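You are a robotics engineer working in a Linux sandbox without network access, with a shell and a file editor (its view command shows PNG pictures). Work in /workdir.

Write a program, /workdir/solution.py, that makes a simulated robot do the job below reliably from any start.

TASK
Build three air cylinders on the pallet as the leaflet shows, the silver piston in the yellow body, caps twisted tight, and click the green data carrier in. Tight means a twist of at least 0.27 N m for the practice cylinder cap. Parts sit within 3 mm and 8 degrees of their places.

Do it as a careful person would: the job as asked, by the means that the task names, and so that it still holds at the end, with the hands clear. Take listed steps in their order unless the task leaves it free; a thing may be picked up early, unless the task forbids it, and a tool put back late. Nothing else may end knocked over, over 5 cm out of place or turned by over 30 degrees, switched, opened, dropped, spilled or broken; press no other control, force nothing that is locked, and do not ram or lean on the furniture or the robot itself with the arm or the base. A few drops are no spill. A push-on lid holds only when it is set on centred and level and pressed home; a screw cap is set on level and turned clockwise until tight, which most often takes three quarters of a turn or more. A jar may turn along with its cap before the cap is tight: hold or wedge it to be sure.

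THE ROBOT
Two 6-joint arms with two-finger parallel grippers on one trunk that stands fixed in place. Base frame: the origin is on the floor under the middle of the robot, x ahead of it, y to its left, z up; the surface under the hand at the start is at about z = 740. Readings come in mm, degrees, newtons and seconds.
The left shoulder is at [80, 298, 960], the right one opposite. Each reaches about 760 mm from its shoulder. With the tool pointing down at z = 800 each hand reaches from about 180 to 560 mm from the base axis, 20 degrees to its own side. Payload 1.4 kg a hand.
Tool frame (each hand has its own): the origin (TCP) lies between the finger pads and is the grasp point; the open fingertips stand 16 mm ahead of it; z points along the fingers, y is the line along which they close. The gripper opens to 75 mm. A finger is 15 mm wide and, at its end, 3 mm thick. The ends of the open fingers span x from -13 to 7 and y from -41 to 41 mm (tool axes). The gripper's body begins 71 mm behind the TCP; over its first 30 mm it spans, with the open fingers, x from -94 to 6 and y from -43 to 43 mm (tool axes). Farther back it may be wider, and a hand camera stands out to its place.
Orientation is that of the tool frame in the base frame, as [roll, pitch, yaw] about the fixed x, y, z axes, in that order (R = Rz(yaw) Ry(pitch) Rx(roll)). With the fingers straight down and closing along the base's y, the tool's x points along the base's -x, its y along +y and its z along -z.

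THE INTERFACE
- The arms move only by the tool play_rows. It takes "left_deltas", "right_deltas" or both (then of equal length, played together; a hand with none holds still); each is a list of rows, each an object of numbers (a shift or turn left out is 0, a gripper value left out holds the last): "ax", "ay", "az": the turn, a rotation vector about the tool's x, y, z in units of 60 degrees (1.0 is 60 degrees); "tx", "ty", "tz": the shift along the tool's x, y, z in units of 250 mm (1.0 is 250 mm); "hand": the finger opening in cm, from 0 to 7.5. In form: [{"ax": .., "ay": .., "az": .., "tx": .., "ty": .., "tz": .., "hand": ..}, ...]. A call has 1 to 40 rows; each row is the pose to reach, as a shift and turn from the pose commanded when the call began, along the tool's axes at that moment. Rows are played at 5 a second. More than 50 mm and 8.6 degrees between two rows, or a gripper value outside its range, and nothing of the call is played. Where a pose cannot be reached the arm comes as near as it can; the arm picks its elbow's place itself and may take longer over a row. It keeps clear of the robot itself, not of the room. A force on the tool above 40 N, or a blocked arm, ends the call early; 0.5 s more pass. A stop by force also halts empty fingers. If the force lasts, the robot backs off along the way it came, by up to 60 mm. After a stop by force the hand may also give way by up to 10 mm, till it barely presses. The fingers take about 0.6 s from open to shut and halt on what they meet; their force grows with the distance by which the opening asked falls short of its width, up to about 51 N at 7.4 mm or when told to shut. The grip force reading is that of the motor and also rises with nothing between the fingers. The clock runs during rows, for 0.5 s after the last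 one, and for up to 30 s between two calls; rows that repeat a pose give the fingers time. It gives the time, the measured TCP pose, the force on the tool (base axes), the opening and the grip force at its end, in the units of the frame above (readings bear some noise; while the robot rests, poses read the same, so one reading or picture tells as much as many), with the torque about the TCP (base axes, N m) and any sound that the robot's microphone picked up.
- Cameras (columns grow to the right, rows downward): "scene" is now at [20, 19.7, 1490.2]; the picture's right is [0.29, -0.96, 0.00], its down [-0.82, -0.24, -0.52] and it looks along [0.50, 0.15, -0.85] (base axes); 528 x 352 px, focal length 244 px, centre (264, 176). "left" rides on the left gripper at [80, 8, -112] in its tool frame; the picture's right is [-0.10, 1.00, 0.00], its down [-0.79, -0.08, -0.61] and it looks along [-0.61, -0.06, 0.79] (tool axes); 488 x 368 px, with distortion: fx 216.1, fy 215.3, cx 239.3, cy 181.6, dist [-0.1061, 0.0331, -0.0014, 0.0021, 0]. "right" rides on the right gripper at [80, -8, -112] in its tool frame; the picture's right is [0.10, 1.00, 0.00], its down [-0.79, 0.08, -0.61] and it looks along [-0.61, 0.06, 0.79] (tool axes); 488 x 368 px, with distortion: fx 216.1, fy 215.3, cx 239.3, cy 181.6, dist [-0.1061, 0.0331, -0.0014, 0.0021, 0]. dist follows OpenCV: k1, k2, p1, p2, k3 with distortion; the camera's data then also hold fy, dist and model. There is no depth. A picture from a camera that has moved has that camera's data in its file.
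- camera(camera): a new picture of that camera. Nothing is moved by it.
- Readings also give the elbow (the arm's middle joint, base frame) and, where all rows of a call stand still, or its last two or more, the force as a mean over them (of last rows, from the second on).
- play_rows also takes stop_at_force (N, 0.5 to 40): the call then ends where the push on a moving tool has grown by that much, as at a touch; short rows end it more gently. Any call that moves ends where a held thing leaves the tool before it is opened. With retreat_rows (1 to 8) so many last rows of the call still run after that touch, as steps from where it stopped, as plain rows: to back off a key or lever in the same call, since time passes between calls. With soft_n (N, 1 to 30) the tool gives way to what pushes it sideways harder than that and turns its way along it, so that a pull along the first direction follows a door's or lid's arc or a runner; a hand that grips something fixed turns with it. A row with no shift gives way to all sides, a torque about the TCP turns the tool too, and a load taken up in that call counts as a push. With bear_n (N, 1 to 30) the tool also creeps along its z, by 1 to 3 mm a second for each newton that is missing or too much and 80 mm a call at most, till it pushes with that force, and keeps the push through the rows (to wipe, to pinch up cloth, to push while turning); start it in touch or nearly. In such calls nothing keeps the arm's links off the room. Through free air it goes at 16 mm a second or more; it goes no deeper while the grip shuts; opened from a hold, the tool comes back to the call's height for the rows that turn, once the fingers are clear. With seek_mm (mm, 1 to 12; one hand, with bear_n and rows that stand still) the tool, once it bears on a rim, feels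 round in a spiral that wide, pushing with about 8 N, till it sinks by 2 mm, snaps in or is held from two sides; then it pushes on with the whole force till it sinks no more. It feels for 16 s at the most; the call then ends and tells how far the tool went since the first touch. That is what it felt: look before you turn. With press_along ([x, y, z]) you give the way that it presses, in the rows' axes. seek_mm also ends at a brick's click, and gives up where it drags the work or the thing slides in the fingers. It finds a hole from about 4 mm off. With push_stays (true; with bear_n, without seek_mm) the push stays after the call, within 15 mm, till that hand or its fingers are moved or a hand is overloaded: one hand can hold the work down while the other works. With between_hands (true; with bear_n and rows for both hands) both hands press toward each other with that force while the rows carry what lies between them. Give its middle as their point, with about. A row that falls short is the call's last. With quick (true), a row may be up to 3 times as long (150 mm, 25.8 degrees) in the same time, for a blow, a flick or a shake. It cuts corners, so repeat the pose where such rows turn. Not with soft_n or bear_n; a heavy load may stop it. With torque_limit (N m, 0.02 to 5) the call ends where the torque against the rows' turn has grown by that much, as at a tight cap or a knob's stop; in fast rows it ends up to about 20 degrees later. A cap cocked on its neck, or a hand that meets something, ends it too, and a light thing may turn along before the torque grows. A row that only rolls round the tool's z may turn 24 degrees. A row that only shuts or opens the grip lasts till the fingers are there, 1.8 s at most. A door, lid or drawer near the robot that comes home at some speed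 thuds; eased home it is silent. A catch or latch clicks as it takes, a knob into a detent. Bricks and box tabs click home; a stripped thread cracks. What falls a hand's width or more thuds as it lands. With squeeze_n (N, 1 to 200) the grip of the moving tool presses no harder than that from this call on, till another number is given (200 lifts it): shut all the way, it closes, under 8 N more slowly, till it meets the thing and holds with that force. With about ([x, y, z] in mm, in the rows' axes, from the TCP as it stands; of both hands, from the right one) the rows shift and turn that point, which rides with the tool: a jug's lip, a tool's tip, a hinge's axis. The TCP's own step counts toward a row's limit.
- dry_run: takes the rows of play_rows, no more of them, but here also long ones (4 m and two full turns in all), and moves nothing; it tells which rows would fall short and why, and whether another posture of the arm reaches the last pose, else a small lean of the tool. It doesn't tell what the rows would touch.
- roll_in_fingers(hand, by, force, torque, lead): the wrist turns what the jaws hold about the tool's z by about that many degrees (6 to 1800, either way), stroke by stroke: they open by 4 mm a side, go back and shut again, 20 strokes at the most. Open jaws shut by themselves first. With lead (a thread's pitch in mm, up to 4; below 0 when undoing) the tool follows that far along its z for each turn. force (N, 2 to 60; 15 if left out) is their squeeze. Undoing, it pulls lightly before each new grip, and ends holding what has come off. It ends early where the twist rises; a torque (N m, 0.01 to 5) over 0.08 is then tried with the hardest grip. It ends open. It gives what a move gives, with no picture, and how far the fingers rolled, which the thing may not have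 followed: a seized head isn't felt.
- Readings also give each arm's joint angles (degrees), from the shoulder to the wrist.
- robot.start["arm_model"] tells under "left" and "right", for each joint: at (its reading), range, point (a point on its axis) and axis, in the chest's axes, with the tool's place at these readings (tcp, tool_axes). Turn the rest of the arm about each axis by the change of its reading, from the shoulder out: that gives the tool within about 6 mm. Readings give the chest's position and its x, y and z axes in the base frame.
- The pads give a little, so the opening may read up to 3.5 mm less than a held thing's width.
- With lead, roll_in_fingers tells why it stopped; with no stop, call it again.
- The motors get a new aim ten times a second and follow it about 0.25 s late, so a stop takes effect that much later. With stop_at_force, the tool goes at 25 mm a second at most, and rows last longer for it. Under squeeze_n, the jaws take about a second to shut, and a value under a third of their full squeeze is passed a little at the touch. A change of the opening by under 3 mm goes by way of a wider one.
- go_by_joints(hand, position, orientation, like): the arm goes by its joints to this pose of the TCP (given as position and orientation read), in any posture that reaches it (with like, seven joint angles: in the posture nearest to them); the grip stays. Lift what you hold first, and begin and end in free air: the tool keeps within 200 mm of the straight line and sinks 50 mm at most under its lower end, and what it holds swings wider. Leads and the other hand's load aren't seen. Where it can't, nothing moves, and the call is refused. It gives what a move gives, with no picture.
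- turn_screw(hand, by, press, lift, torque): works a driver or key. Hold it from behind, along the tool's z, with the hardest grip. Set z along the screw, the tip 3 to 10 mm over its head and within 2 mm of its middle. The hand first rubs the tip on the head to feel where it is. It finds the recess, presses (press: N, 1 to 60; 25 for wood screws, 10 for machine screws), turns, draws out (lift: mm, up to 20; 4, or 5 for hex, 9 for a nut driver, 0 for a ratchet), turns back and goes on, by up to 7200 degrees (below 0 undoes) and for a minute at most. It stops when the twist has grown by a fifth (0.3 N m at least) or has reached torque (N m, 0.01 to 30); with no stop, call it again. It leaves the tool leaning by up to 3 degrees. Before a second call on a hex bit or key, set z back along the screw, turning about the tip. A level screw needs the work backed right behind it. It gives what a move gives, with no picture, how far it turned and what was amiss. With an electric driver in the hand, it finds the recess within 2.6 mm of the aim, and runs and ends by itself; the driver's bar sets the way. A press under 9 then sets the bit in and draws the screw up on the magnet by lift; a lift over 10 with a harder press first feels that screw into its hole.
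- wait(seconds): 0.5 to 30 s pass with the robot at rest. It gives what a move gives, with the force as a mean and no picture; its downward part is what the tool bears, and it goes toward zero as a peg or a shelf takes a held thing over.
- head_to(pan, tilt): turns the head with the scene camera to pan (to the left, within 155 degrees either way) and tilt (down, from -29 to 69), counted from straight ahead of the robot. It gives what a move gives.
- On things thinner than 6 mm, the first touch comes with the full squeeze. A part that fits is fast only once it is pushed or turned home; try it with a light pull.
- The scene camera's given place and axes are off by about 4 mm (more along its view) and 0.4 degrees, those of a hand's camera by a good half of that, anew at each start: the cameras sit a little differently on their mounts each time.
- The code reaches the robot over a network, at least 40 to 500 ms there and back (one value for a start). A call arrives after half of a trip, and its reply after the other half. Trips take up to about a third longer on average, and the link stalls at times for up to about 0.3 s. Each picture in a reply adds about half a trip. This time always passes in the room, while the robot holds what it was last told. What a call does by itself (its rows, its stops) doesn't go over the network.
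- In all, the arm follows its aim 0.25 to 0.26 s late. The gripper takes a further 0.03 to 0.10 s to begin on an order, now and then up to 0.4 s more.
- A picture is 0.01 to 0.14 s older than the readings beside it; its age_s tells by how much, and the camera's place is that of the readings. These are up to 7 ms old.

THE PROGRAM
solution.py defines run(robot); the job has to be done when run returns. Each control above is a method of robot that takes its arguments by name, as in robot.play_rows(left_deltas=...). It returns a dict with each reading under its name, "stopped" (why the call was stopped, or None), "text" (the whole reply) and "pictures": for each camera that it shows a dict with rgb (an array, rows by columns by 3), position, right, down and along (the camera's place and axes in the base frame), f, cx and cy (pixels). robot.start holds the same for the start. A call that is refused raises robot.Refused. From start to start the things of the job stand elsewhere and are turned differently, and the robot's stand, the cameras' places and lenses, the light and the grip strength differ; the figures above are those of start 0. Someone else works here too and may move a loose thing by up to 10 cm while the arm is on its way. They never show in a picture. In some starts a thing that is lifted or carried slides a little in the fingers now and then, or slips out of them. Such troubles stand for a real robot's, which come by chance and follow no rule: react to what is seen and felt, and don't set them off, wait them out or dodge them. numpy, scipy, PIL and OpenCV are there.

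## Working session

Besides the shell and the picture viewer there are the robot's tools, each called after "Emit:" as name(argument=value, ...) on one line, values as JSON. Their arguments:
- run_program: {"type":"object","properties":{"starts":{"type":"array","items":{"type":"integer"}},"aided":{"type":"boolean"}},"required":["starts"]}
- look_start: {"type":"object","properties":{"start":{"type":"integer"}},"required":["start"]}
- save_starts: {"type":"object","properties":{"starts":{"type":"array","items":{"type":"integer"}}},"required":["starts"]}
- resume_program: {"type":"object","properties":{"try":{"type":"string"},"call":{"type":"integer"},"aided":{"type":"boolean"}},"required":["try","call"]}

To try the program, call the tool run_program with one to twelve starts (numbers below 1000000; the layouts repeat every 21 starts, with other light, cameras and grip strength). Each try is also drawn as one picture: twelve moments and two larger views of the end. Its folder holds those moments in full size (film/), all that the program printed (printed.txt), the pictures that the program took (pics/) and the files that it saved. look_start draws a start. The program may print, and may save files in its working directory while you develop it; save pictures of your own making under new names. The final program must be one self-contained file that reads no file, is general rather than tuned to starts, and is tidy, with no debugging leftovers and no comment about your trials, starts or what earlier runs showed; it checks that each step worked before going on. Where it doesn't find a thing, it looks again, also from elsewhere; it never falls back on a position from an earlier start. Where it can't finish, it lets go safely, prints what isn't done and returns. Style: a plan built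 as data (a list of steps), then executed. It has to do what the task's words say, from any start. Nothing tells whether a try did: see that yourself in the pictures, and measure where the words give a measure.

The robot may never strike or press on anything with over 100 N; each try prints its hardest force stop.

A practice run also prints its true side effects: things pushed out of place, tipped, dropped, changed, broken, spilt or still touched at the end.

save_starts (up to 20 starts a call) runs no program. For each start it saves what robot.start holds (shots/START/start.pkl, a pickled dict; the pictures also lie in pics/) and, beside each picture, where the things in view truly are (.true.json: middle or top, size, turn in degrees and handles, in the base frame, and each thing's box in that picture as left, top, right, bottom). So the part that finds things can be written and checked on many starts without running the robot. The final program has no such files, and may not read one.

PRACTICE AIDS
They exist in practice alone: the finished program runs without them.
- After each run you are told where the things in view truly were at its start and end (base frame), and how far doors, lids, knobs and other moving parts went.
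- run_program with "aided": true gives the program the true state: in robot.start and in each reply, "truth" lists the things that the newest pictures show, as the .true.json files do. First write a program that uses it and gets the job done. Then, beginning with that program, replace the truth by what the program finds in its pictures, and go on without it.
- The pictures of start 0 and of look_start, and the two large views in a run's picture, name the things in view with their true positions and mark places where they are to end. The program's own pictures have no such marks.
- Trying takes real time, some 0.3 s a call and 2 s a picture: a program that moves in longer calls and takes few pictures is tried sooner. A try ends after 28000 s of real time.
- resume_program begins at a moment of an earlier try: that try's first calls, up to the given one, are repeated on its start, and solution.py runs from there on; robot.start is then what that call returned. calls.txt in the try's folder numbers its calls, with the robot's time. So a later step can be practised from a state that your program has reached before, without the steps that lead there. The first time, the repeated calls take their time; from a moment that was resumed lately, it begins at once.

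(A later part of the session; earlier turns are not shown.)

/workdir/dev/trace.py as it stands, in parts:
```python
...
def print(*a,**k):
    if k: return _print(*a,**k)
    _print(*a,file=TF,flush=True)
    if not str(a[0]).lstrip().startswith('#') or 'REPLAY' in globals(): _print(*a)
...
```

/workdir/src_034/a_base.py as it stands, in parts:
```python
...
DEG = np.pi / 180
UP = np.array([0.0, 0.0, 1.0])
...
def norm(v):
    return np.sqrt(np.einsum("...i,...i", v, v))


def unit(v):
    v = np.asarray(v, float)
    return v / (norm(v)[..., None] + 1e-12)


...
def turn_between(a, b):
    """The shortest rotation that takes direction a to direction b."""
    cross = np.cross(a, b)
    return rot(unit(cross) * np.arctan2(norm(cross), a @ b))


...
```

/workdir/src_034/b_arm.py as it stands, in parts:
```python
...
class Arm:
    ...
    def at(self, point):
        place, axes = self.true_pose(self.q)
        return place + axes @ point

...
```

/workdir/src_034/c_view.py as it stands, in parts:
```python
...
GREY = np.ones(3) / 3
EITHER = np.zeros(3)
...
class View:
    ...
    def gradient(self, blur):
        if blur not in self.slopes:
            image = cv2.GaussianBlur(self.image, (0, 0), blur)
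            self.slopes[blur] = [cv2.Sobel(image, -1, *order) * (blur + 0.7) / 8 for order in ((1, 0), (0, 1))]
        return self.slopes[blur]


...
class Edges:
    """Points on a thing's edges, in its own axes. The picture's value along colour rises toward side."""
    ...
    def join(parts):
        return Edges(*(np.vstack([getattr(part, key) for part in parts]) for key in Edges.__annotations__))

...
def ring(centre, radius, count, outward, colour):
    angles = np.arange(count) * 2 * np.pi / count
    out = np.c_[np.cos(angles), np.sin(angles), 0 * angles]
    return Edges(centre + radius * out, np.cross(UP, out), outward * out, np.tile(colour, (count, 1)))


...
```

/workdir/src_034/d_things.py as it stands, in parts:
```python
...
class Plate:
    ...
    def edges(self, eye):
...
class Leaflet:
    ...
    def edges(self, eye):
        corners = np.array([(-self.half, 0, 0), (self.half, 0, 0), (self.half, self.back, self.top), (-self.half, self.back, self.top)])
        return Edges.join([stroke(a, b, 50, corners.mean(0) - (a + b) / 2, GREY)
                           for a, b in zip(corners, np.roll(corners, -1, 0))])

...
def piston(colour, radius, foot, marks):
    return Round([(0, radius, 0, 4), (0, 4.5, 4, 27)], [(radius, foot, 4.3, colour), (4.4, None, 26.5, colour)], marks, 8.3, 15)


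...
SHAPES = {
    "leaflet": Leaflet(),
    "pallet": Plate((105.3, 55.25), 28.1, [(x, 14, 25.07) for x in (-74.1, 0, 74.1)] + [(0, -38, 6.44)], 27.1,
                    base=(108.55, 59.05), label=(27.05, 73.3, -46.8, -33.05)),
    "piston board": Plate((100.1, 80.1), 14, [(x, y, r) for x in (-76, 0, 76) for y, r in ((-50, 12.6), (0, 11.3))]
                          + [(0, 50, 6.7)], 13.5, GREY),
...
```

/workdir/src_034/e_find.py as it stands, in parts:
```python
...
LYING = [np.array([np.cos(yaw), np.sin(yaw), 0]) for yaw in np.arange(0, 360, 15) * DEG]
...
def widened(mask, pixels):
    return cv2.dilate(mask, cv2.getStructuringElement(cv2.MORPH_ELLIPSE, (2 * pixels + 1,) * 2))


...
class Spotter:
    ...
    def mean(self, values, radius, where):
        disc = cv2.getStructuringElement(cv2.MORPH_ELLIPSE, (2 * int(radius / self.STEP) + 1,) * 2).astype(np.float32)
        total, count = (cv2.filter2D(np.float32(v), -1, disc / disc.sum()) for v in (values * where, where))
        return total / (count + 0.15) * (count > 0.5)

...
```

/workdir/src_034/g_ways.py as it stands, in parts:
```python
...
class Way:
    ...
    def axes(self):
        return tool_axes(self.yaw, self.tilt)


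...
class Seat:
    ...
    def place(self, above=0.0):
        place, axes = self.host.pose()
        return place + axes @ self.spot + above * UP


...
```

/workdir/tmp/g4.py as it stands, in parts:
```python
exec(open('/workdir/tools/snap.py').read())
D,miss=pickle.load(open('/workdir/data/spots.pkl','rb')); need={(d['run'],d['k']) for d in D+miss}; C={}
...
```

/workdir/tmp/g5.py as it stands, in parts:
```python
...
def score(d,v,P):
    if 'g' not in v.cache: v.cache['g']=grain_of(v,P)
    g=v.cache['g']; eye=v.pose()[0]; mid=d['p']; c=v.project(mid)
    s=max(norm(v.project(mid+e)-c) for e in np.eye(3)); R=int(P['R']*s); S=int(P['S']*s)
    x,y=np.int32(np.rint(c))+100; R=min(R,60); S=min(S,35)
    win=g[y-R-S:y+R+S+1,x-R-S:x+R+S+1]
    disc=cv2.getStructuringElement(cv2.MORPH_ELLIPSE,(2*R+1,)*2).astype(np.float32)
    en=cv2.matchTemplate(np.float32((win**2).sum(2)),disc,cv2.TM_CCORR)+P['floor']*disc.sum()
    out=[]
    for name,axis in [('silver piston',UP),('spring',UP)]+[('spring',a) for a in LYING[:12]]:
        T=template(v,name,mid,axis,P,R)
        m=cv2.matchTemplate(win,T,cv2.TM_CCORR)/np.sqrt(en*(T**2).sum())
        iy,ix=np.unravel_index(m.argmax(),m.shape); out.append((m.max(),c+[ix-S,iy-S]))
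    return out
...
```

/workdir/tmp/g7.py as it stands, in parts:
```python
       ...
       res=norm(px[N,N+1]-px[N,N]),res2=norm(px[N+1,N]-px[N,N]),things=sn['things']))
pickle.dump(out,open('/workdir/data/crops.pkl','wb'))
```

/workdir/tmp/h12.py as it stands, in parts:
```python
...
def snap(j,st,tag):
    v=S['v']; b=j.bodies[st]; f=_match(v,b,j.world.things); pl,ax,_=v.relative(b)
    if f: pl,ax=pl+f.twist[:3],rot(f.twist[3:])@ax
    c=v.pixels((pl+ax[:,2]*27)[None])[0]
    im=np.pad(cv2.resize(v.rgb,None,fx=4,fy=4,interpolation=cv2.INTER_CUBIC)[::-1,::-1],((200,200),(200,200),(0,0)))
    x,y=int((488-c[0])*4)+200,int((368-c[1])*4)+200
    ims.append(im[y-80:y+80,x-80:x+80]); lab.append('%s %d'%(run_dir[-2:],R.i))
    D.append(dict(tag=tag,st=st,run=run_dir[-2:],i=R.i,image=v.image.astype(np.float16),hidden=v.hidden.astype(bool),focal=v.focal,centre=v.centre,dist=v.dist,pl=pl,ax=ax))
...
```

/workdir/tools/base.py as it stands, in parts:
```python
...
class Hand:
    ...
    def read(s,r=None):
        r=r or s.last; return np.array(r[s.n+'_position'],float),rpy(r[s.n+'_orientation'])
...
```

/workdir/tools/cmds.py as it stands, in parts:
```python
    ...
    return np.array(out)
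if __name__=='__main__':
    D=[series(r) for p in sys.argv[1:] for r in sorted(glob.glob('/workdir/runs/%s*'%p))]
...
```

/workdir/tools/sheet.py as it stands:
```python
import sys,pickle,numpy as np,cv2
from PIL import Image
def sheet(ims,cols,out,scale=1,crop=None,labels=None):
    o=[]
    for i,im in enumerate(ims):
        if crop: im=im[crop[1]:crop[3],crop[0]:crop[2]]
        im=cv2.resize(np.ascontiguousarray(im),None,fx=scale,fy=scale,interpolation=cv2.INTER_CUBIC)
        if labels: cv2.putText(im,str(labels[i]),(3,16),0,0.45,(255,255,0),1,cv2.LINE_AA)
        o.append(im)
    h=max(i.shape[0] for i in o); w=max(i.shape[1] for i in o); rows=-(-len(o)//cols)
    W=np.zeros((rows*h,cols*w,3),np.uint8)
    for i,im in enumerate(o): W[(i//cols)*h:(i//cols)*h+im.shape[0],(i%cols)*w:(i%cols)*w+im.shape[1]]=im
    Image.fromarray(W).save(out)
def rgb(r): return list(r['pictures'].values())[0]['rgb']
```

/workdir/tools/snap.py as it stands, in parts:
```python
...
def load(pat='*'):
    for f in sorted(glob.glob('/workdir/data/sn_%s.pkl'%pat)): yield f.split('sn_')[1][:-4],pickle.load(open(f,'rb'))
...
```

```bash
cd /workdir; cat > tmp/g8.py <<'EOF'
exec(open('/workdir/tools/snap.py').read())
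D=pickle.load(open('/workdir/data/crops.pkl','rb')); N=40
rng=np.random.default_rng(0)
for d in D:
    d['light']=np.log(d['img'].mean(2)+0.03); hsv=cv2.cvtColor(d['img'],cv2.COLOR_RGB2HSV)
    d['col']=widened(cv2.morphologyEx(np.uint8((hsv[...,1]>0.45)&(hsv[...,2]>0.2)|(d['light']<-1.1)),cv2.MORPH_OPEN,np.ones((6,6),np.uint8)),3)>0
    d['el']=int(round(np.arcsin(-d['F'][2,2])/DEG/4))*4; del d['img']
    if d['t']: 
        c=(np.array(d['t']['centre'])-d['eye'])@d['F']; d['true']=c[:2]/c[2]*d['d']
D=[d for d in D if d['c']!='none' and abs(d['true']).max()<20 or d['c']=='none' and rng.random()<0.4]
def coils(P): return Edges.join([ring(z*UP,9.2,40,1,EITHER) for z in np.linspace(0.7,19.3,9)])
def templates(el,P,R):
    a=np.array([np.cos(el*DEG),0,-np.sin(el*DEG)]); r=unit(np.cross(a,UP)); F=np.array([r,np.cross(a,r),a]).T; Ts=[]
    for name,axis in [('silver piston',UP),('spring',UP)]+[('spring',x) for x in LYING[:12]]:
        sh=SHAPES[name]; axes=F.T@turn_between(UP,axis); place=np.array([0,0,250])-axes[:,2]*sh.top/2
        if name=='spring': e=coils(P)
        else:
            e=(PIST if P['pm'] else sh).edges(-place@axes); e=Edges.join([replace(e,points=e.points+s*e.tangents) for s in (-1,0,1)])
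        pr=lambda p:(lambda q:q[:,:2]/q[:,2:]*250)(p@axes.T+place)
        px=pr(e.points); t=pr(e.points+0.1*e.tangents)-px; wt=norm(t)*10; x,y=unit(t).T
        T=np.zeros((2*R+1,2*R+1,4),np.float32); ij=np.clip(np.rint(px+R).astype(int),0,2*R)
        np.add.at(T,(ij[:,1],ij[:,0]),np.c_[y*y-x*x,-2*x*y,P['iso']+0*x,0*x]*wt[:,None])
        T=cv2.GaussianBlur(T,(0,0),P['tb']); T=T/(norm(T)+P['tsat']*norm(T).max())[...,None]
        if name!='spring':
            g=np.stack(np.meshgrid(*[np.arange(-R,R+1)]*2),-1)
            T[...,3]=-P['hole']*np.exp(-0.5*(norm(g-pr(np.array([[0,0,27.]]))[0])/1.6)**2)
        Ts.append(np.float32(T))
    return Ts
PIST=piston(EITHER,9.9,0.3,[(2.35,27.5,1,GREY)])
def score(d,P,TC):
    R=P['R']; S=P['S']; light=d['light']
    hp=light-cv2.GaussianBlur(light,(0,0),P['hp']); down,right=np.gradient(hp); size=np.hypot(right,down)+1e-6
    free=np.float32(~(d['hid']|d['cov']|d['col']|(d['busy'] if P['er']==0 else cv2.erode(np.uint8(d['busy']),np.ones((2*P['er']+1,)*2,np.uint8))>0)))
    sat=P['sat']+P['rel']*np.percentile(size[25:56,25:56][free[25:56,25:56]>0],90) if free[25:56,25:56].any() else 1
    g=np.stack([(right**2-down**2)/size,2*right*down/size,size*P['iso'],P['sg']*hp*(size+sat)/(abs(hp)+3*sat)],-1)/(size+sat)[...,None]
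    g=cv2.GaussianBlur(np.float32(g*free[...,None]),(0,0),P['blur'])
    w=slice(N-R-S,N+R+S+1); g,free=g[w,w],free[w,w]
    disc=cv2.getStructuringElement(cv2.MORPH_ELLIPSE,(2*R+1,)*2).astype(np.float32)
    en=cv2.matchTemplate(np.float32((g**2).sum(2)),disc,cv2.TM_CCORR)+P['floor']*disc.sum()
    if d['el'] not in TC: TC[d['el']]=templates(d['el'],P,R)
    out=[]
    for T in TC[d['el']]:
        t2=(T**2).sum(2); vis=cv2.matchTemplate(free,t2,cv2.TM_CCORR)*P['mk']+(1-P['mk'])*t2.sum()
        m=cv2.matchTemplate(g,T,cv2.TM_CCORR)/np.sqrt(en*vis)
        iy,ix=np.unravel_index(m.argmax(),m.shape); out.append((m.max(),ix-S,iy-S))
    return np.array(out)
P0=dict(hp=2.5,iso=0.5,sat=0.03,rel=0,blur=1.0,tb=1.3,tsat=0.5,R=20,S=18,floor=0.003,mk=0.7,er=0,hole=0,sg=0,pm=0)
def evalu(P,DD):
    TC={}; return [score(d,P,TC) for d in DD]
def rep(DD,O,quiet=False):
    c=np.array([d['c'] for d in DD]); dist=np.array([d['d'] for d in DD]); m=np.array([o[:,0] for o in O]); f=m[:,0]-m[:,1:].max(1); h=m[:,1]-m[:,2:].max(1); s=''; tot=0
    for lo,hi in ((0,250),(250,400)):
        k=(dist>=lo)&(dist<hi); a=f[k&(c=='silver')]; b=f[k&((c=='spring')|(c=='springL'))]
        dp=(a.mean()-b.mean())/np.sqrt((a.var()+b.var())/2); tot+=dp
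        u,l=h[k&(c=='spring')],h[k&(c=='springL')]
        s+=" | d' %.2f auc %.3f sil %s spr %s ly auc %.2f"%(dp,(a[:,None]>b).mean(),np.percentile(a,[0,5,50]),np.percentile(b,[50,95,100]),(u[:,None]>l).mean())
    return tot,s
SUB=[d for d in D if d['c'] in('silver','springL') or d['c']=='spring' and rng.random()<0.3]
if __name__=='__main__' and len(sys.argv)>1:
    import time
    P=dict(P0,**eval(sys.argv[1])); t=time.time(); best,s=rep(SUB,evalu(P,SUB)); print(len(SUB),time.time()-t,s,flush=True)
    for ch in eval(sys.argv[2]):
        Q=dict(P,**ch); tot,s=rep(SUB,evalu(Q,SUB)); print(ch,'%.2f'%tot,s,flush=True)
        if tot>best: best,P=tot,Q
    print(P)
EOF
export OPENBLAS_NUM_THREADS=1; (python tmp/g8.py "{}" "[dict(mk=0),dict(mk=.9),dict(er=2),dict(hole=1.5,sg=1),dict(hole=3,sg=1),dict(hole=3,sg=.5),dict(pm=1),dict(iso=0),dict(iso=1),dict(sat=.015),dict(sat=.06),dict(sat=0.01,rel=.5),dict(sat=0.01,rel=1.5)]" > tmp/o1.txt &  python tmp/g8.py "{}" "[dict(hp=1.5),dict(hp=4),dict(blur=.6),dict(blur=1.5),dict(tb=.9),dict(tb=1.8),dict(tsat=.2),dict(tsat=2),dict(R=17),dict(R=22),dict(floor=0.0005),dict(floor=.015)]" > tmp/o2.txt; wait); cat tmp/o1.txt tmp/o2.txt
```

```text
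446 15.847383499145508  | d' 3.88 auc 0.995 sil [-0.16 -0.1   0.06] spr [-0.23 -0.13 -0.09] ly auc 0.90 | d' 2.23 auc 0.936 sil [-0.27 -0.17  0.01] spr [-0.2  -0.05  0.02] ly auc 0.92
{'mk': 0} 5.44  | d' 3.46 auc 0.986 sil [-0.19 -0.15  0.06] spr [-0.22 -0.11 -0.09] ly auc 0.90 | d' 1.98 auc 0.911 sil [-0.32 -0.21  0.  ] spr [-0.2  -0.05  0.02] ly auc 0.91
{'mk': 0.9} 6.43  | d' 4.10 auc 0.999 sil [-0.12 -0.07  0.06] spr [-0.22 -0.13 -0.09] ly auc 0.91 | d' 2.33 auc 0.945 sil [-0.26 -0.15  0.01] spr [-0.19 -0.05  0.02] ly auc 0.92
{'er': 2} 6.71  | d' 4.20 auc 0.999 sil [-0.12 -0.04  0.06] spr [-0.22 -0.13 -0.09] ly auc 0.91 | d' 2.51 auc 0.959 sil [-0.22 -0.1   0.02] spr [-0.19 -0.05  0.02] ly auc 0.92
{'hole': 1.5, 'sg': 1} 6.05  | d' 3.78 auc 0.998 sil [-0.13 -0.09  0.01] spr [-0.23 -0.14 -0.09] ly auc 0.91 | d' 2.27 auc 0.945 sil [-0.24 -0.12 -0.01] spr [-0.19 -0.05  0.06] ly auc 0.92
{'hole': 3, 'sg': 1} 4.69  | d' 3.04 auc 0.988 sil [-0.18 -0.17 -0.08] spr [-0.28 -0.18 -0.11] ly auc 0.91 | d' 1.65 auc 0.882 sil [-0.3  -0.21 -0.09] spr [-0.23 -0.09  0.06] ly auc 0.92
{'hole': 3, 'sg': 0.5} 5.80  | d' 3.64 auc 0.997 sil [-0.22 -0.21 -0.14] spr [-0.36 -0.23 -0.2 ] ly auc 0.91 | d' 2.17 auc 0.938 sil [-0.37 -0.24 -0.15] spr [-0.31 -0.19 -0.09] ly auc 0.92
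{'pm': 1} 6.90  | d' 4.36 auc 0.996 sil [-0.16 -0.05  0.06] spr [-0.23 -0.12 -0.08] ly auc 0.91 | d' 2.53 auc 0.955 sil [-0.22 -0.15  0.02] spr [-0.21 -0.04  0.04] ly auc 0.92
{'iso': 0} 6.27  | d' 3.87 auc 0.996 sil [-0.11 -0.06  0.13] spr [-0.22 -0.08 -0.05] ly auc 0.90 | d' 2.40 auc 0.951 sil [-0.26 -0.13  0.07] spr [-0.18 -0.02  0.12] ly auc 0.86
{'iso': 1} 6.11  | d' 3.69 auc 0.988 sil [-0.2  -0.13 -0.02] spr [-0.24 -0.11 -0.09] ly auc 0.84 | d' 2.42 auc 0.945 sil [-0.24 -0.18 -0.04] spr [-0.23 -0.09 -0.  ] ly auc 0.99
{'sat': 0.015} 6.43  | d' 4.08 auc 0.995 sil [-0.15 -0.07  0.06] spr [-0.21 -0.11 -0.08] ly auc 0.90 | d' 2.35 auc 0.942 sil [-0.24 -0.16  0.01] spr [-0.19 -0.04  0.04] ly auc 0.91
{'sat': 0.06} 7.33  | d' 4.65 auc 0.998 sil [-0.14 -0.03  0.07] spr [-0.24 -0.14 -0.09] ly auc 0.91 | d' 2.69 auc 0.965 sil [-0.2  -0.14  0.03] spr [-0.22 -0.04  0.03] ly auc 0.93
{'sat': 0.01, 'rel': 0.5} 7.23  | d' 4.63 auc 0.998 sil [-0.15 -0.03  0.07] spr [-0.25 -0.13 -0.09] ly auc 0.91 | d' 2.60 auc 0.961 sil [-0.21 -0.15  0.02] spr [-0.21 -0.04  0.03] ly auc 0.92
{'sat': 0.01, 'rel': 1.5} 7.67  | d' 4.89 auc 0.999 sil [-0.12 -0.02  0.08] spr [-0.25 -0.14 -0.09] ly auc 0.91 | d' 2.78 auc 0.971 sil [-0.19 -0.11  0.03] spr [-0.22 -0.04  0.03] ly auc 0.93
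{'hp': 2.5, 'iso': 0.5, 'sat': 0.01, 'rel': 1.5, 'blur': 1.0, 'tb': 1.3, 'tsat': 0.5, 'R': 20, 'S': 18, 'floor': 0.003, 'mk': 0.9, 'er': 2, 'hole': 0, 'sg': 0, 'pm': 1}
446 14.805289506912231  | d' 3.88 auc 0.995 sil [-0.16 -0.1   0.06] spr [-0.23 -0.13 -0.09] ly auc 0.90 | d' 2.23 auc 0.936 sil [-0.27 -0.17  0.01] spr [-0.2  -0.05  0.02] ly auc 0.92
{'hp': 1.5} 7.11  | d' 4.38 auc 1.000 sil [-0.1  -0.04  0.08] spr [-0.25 -0.14 -0.13] ly auc 0.92 | d' 2.73 auc 0.968 sil [-0.25 -0.16  0.04] spr [-0.23 -0.06 -0.01] ly auc 0.99
{'hp': 4} 5.29  | d' 3.41 auc 0.990 sil [-0.16 -0.13  0.03] spr [-0.2  -0.12 -0.06] ly auc 0.87 | d' 1.88 auc 0.908 sil [-0.29 -0.17 -0.01] spr [-0.17 -0.03  0.02] ly auc 0.87
{'blur': 0.6} 7.15  | d' 4.40 auc 1.000 sil [-0.09 -0.02  0.1 ] spr [-0.23 -0.13 -0.1 ] ly auc 0.93 | d' 2.75 auc 0.970 sil [-0.2  -0.13  0.05] spr [-0.2  -0.05 -0.01] ly auc 0.99
{'blur': 1.5} 6.88  | d' 4.23 auc 1.000 sil [-0.11 -0.07  0.05] spr [-0.27 -0.15 -0.14] ly auc 0.92 | d' 2.65 auc 0.963 sil [-0.31 -0.19  0.01] spr [-0.26 -0.08 -0.03] ly auc 0.99
{'tb': 0.9} 6.84  | d' 4.26 auc 1.000 sil [-0.13 -0.06  0.07] spr [-0.25 -0.15 -0.13] ly auc 0.93 | d' 2.58 auc 0.959 sil [-0.22 -0.18  0.02] spr [-0.22 -0.07 -0.01] ly auc 1.00
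{'tb': 1.8} 7.18  | d' 4.35 auc 1.000 sil [-0.04  0.    0.11] spr [-0.19 -0.1  -0.07] ly auc 0.93 | d' 2.82 auc 0.973 sil [-0.17 -0.1   0.07] spr [-0.17 -0.03  0.03] ly auc 0.98
{'tsat': 0.2} 7.79  | d' 4.68 auc 1.000 sil [-0.    0.03  0.13] spr [-0.18 -0.09 -0.07] ly auc 0.93 | d' 3.11 auc 0.983 sil [-0.15 -0.07  0.09] spr [-0.16 -0.03  0.03] ly auc 0.99
{'tsat': 2} 6.41  | d' 3.97 auc 0.999 sil [-0.09 -0.03  0.09] spr [-0.2  -0.1  -0.08] ly auc 0.92 | d' 2.44 auc 0.953 sil [-0.2  -0.13  0.05] spr [-0.18 -0.04  0.03] ly auc 0.98
{'R': 17} 7.74  | d' 4.70 auc 1.000 sil [0.   0.03 0.13] spr [-0.17 -0.08 -0.07] ly auc 0.93 | d' 3.04 auc 0.980 sil [-0.15 -0.07  0.09] spr [-0.15 -0.02  0.04] ly auc 0.98
{'R': 22} 7.83  | d' 4.71 auc 1.000 sil [-0.    0.02  0.13] spr [-0.18 -0.09 -0.07] ly auc 0.93 | d' 3.12 auc 0.983 sil [-0.15 -0.07  0.09] spr [-0.16 -0.03  0.03] ly auc 0.99
{'floor': 0.0005} 7.85  | d' 4.72 auc 1.000 sil [-0.    0.03  0.13] spr [-0.19 -0.1  -0.07] ly auc 0.93 | d' 3.13 auc 0.983 sil [-0.15 -0.07  0.1 ] spr [-0.17 -0.03  0.03] ly auc 0.99
{'floor': 0.015} 7.75  | d' 4.67 auc 1.000 sil [-0.    0.02  0.12] spr [-0.18 -0.09 -0.07] ly auc 0.93 | d' 3.08 auc 0.984 sil [-0.13 -0.06  0.09] spr [-0.15 -0.03  0.02] ly auc 0.99
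{'hp': 1.5, 'iso': 0.5, 'sat': 0.03, 'rel': 0, 'blur': 0.6, 'tb': 1.8, 'tsat': 0.2, 'R': 22, 'S': 18, 'floor': 0.0005, 'mk': 0.7, 'er': 0, 'hole': 0, 'sg': 0, 'pm': 0}
```

```bash
cd /workdir; export OPENBLAS_NUM_THREADS=1; B="dict(hp=1.5,blur=.6,tb=1.8,tsat=.2,R=20,floor=0.0005,sat=.01,rel=1.5,mk=.9,er=2,pm=1)"; (python tmp/g8.py "$B" "[dict(mk=.97),dict(er=3),dict(er=5),dict(pm=0),dict(rel=4),dict(sat=.1,rel=0),dict(sat=.05,rel=0),dict(iso=.8),dict(iso=.3),dict(hole=1,sg=.6),dict(S=14)]" > tmp/o1.txt &  python tmp/g8.py "$B" "[dict(hp=1.0),dict(blur=.1),dict(blur=1),dict(tsat=.08),dict(tsat=.03),dict(tb=1.3),dict(tb=1),dict(tb=2.2),dict(R=22),dict(floor=0.0001)]" > tmp/o2.txt; wait); cat tmp/o1.txt tmp/o2.txt
```

```text
446 17.43846583366394  | d' 5.09 auc 1.000 sil [-0.01  0.05  0.13] spr [-0.21 -0.09 -0.07] ly auc 0.93 | d' 3.40 auc 0.989 sil [-0.15 -0.05  0.1 ] spr [-0.17 -0.04  0.01] ly auc 0.99
{'mk': 0.97} 8.52  | d' 5.16 auc 1.000 sil [0.   0.05 0.13] spr [-0.21 -0.09 -0.07] ly auc 0.93 | d' 3.36 auc 0.987 sil [-0.19 -0.04  0.1 ] spr [-0.17 -0.04  0.04] ly auc 0.99
{'er': 3} 8.62  | d' 5.16 auc 1.000 sil [0.   0.05 0.13] spr [-0.21 -0.09 -0.07] ly auc 0.93 | d' 3.46 auc 0.989 sil [-0.2  -0.02  0.1 ] spr [-0.17 -0.04  0.01] ly auc 0.99
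{'er': 5} 8.53  | d' 5.07 auc 1.000 sil [0.   0.03 0.13] spr [-0.21 -0.09 -0.07] ly auc 0.93 | d' 3.46 auc 0.986 sil [-0.26 -0.03  0.1 ] spr [-0.17 -0.04  0.01] ly auc 0.99
{'pm': 0} 8.51  | d' 4.95 auc 1.000 sil [0.02 0.05 0.14] spr [-0.19 -0.08 -0.06] ly auc 0.93 | d' 3.56 auc 0.994 sil [-0.13 -0.02  0.1 ] spr [-0.17 -0.03  0.02] ly auc 0.99
{'rel': 4} 8.71  | d' 5.13 auc 1.000 sil [0.01 0.05 0.12] spr [-0.19 -0.09 -0.07] ly auc 0.93 | d' 3.58 auc 0.991 sil [-0.15 -0.01  0.1 ] spr [-0.17 -0.03  0.  ] ly auc 0.99
{'sat': 0.1, 'rel': 0} 8.65  | d' 5.14 auc 1.000 sil [0.   0.05 0.13] spr [-0.21 -0.09 -0.07] ly auc 0.93 | d' 3.51 auc 0.991 sil [-0.14 -0.02  0.1 ] spr [-0.17 -0.04  0.01] ly auc 0.99
{'sat': 0.05, 'rel': 0} 8.56  | d' 5.13 auc 1.000 sil [0.   0.03 0.13] spr [-0.19 -0.09 -0.07] ly auc 0.93 | d' 3.43 auc 0.988 sil [-0.19 -0.03  0.1 ] spr [-0.17 -0.03  0.01] ly auc 0.99
{'iso': 0.8} 8.25  | d' 4.70 auc 1.000 sil [-0.02  0.01  0.09] spr [-0.2  -0.08 -0.06] ly auc 0.93 | d' 3.55 auc 0.993 sil [-0.11 -0.04  0.06] spr [-0.18 -0.04 -0.01] ly auc 1.00
{'iso': 0.3} 8.53  | d' 5.10 auc 1.000 sil [0.02 0.07 0.15] spr [-0.19 -0.08 -0.03] ly auc 0.94 | d' 3.43 auc 0.988 sil [-0.22 -0.01  0.11] spr [-0.16 -0.03  0.03] ly auc 0.97
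{'hole': 1, 'sg': 0.6} 9.10  | d' 5.38 auc 1.000 sil [0.01 0.05 0.12] spr [-0.2  -0.09 -0.07] ly auc 0.93 | d' 3.72 auc 0.995 sil [-0.14 -0.02  0.09] spr [-0.18 -0.05 -0.  ] ly auc 0.99
{'S': 14} 8.26  | d' 4.59 auc 1.000 sil [0.01 0.05 0.14] spr [-0.2  -0.09 -0.07] ly auc 0.93 | d' 3.67 auc 0.996 sil [-0.13 -0.02  0.09] spr [-0.18 -0.05 -0.  ] ly auc 1.00
{'hp': 1.5, 'iso': 0.5, 'sat': 0.01, 'rel': 4, 'blur': 0.6, 'tb': 1.8, 'tsat': 0.2, 'R': 20, 'S': 18, 'floor': 0.0005, 'mk': 0.97, 'er': 3, 'hole': 1, 'sg': 0.6, 'pm': 1}
446 17.954787731170654  | d' 5.09 auc 1.000 sil [-0.01  0.05  0.13] spr [-0.21 -0.09 -0.07] ly auc 0.93 | d' 3.40 auc 0.989 sil [-0.15 -0.05  0.1 ] spr [-0.17 -0.04  0.01] ly auc 0.99
{'hp': 1.0} 8.73  | d' 5.13 auc 1.000 sil [0.01 0.06 0.14] spr [-0.2  -0.1  -0.08] ly auc 0.93 | d' 3.60 auc 0.993 sil [-0.12 -0.05  0.1 ] spr [-0.19 -0.04  0.  ] ly auc 1.00
{'blur': 0.1} 8.94  | d' 5.30 auc 1.000 sil [0.01 0.05 0.11] spr [-0.16 -0.07 -0.06] ly auc 0.93 | d' 3.64 auc 0.994 sil [-0.09 -0.04  0.09] spr [-0.15 -0.04  0.01] ly auc 1.00
{'blur': 1} 8.54  | d' 4.97 auc 1.000 sil [-0.    0.05  0.13] spr [-0.23 -0.11 -0.09] ly auc 0.93 | d' 3.57 auc 0.992 sil [-0.15 -0.06  0.1 ] spr [-0.22 -0.06 -0.  ] ly auc 1.00
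{'tsat': 0.08} 9.14  | d' 5.42 auc 1.000 sil [0.03 0.05 0.12] spr [-0.15 -0.07 -0.05] ly auc 0.94 | d' 3.72 auc 0.994 sil [-0.08 -0.03  0.09] spr [-0.14 -0.03 -0.01] ly auc 1.00
{'tsat': 0.03} 9.03  | d' 5.37 auc 1.000 sil [0.03 0.04 0.11] spr [-0.13 -0.06 -0.04] ly auc 0.94 | d' 3.66 auc 0.993 sil [-0.08 -0.01  0.08] spr [-0.12 -0.03  0.  ] ly auc 1.00
{'tb': 1.3} 9.72  | d' 5.91 auc 1.000 sil [0.01 0.05 0.13] spr [-0.18 -0.09 -0.08] ly auc 0.93 | d' 3.81 auc 0.995 sil [-0.09 -0.04  0.09] spr [-0.16 -0.06 -0.02] ly auc 1.00
{'tb': 1} 9.68  | d' 5.97 auc 1.000 sil [-0.02  0.04  0.12] spr [-0.19 -0.11 -0.09] ly auc 0.93 | d' 3.72 auc 0.994 sil [-0.1  -0.06  0.08] spr [-0.18 -0.08 -0.02] ly auc 1.00
{'tb': 2.2} 8.55  | d' 5.00 auc 1.000 sil [0.03 0.05 0.1 ] spr [-0.12 -0.05 -0.03] ly auc 0.93 | d' 3.55 auc 0.992 sil [-0.07 -0.02  0.08] spr [-0.12 -0.02  0.  ] ly auc 1.00
{'R': 22} 9.79  | d' 5.93 auc 1.000 sil [0.01 0.05 0.12] spr [-0.18 -0.09 -0.08] ly auc 0.93 | d' 3.86 auc 0.996 sil [-0.09 -0.04  0.09] spr [-0.17 -0.06 -0.02] ly auc 1.00
{'floor': 0.0001} 9.79  | d' 5.94 auc 1.000 sil [0.01 0.05 0.12] spr [-0.18 -0.09 -0.08] ly auc 0.93 | d' 3.86 auc 0.996 sil [-0.09 -0.04  0.09] spr [-0.17 -0.06 -0.02] ly auc 1.00
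{'hp': 1.0, 'iso': 0.5, 'sat': 0.01, 'rel': 1.5, 'blur': 0.1, 'tb': 1.3, 'tsat': 0.08, 'R': 22, 'S': 18, 'floor': 0.0001, 'mk': 0.9, 'er': 2, 'hole': 0, 'sg': 0, 'pm': 1}
```

```bash
cd /workdir; export OPENBLAS_NUM_THREADS=1; cat > tmp/g9.py <<'EOF'
import sys; a=sys.argv[1]; del sys.argv[1:]
exec(open('/workdir/tmp/g8.py').read())
P=dict(P0,hp=1.0,blur=.1,tb=1.3,tsat=.08,R=20,floor=0.0005,sat=.05,rel=0,mk=.9,er=3,pm=0); P.update(eval(a))
O=evalu(P,D); print(rep(D,O))
for lo,hi in ((0,250),(250,400)):
  for c in ('silver','spring','springL','none'):
    k=[i for i,d in enumerate(D) if d['c']==c and lo<=d['d']<hi]; m=np.array([O[i][:,0].max() for i in k])
    e=[norm(O[i][{'silver':0,'spring':1}.get(c,O[i][:,0].argmax()),1:]-D[i]['true']) for i in k] if c!='none' else [0]
    print(lo,c,len(k),'best',np.percentile(m,[0,5,25,50,75,95,100]),'err',np.percentile(e,[50,95,100]))
EOF
python tmp/g9.py "{}" > tmp/o1.txt & python tmp/g9.py "dict(pm=1,sat=.03,floor=.001)" > tmp/o2.txt; wait; cat tmp/o1.txt tmp/o2.txt
```

```text
(9.559361025472233, " | d' 5.69 auc 1.000 sil [0.03 0.05 0.13] spr [-0.16 -0.09 -0.02] ly auc 0.93 | d' 3.87 auc 0.996 sil [-0.08 -0.01  0.09] spr [-0.14 -0.05  0.02] ly auc 1.00")
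0 silver 47 best [0.45 0.46 0.51 0.55 0.57 0.61 0.65] err [3.56 8.47 9.2 ]
0 spring 179 best [0.31 0.43 0.49 0.53 0.57 0.63 0.66] err [ 3.93  9.11 10.9 ]
0 springL 22 best [0.35 0.4  0.47 0.51 0.55 0.63 0.66] err [4.28 6.04 7.29]
0 none 10 best [0.42 0.43 0.45 0.47 0.52 0.54 0.55] err [0. 0. 0.]
250 silver 153 best [0.32 0.38 0.45 0.49 0.52 0.58 0.63] err [ 3.4   7.75 10.28]
250 spring 449 best [0.27 0.36 0.43 0.48 0.53 0.58 0.67] err [ 3.74  8.71 19.98]
250 springL 44 best [0.33 0.37 0.41 0.47 0.53 0.58 0.63] err [4.07 7.38 8.57]
250 none 91 best [0.25 0.26 0.3  0.35 0.41 0.51 0.58] err [0. 0. 0.]
(9.583662835170596, " | d' 5.94 auc 1.000 sil [0.01 0.04 0.13] spr [-0.16 -0.09 -0.04] ly auc 0.93 | d' 3.65 auc 0.993 sil [-0.1  -0.04  0.09] spr [-0.14 -0.05  0.02] ly auc 1.00")
0 silver 47 best [0.42 0.44 0.49 0.53 0.57 0.6  0.61] err [3.56 9.19 9.39]
0 spring 179 best [0.32 0.44 0.48 0.53 0.57 0.63 0.66] err [ 3.9   9.11 10.9 ]
0 springL 22 best [0.35 0.4  0.47 0.51 0.55 0.62 0.65] err [4.04 6.55 7.29]
0 none 10 best [0.42 0.43 0.45 0.5  0.53 0.58 0.6 ] err [0. 0. 0.]
250 silver 153 best [0.33 0.37 0.44 0.48 0.53 0.58 0.64] err [ 3.35  7.91 10.8 ]
250 spring 449 best [0.27 0.36 0.43 0.49 0.53 0.58 0.67] err [ 3.74  8.71 19.52]
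250 springL 44 best [0.33 0.37 0.41 0.47 0.53 0.57 0.62] err [4.07 7.99 8.57]
250 none 91 best [0.26 0.27 0.31 0.35 0.41 0.5  0.57] err [0. 0. 0.]
```

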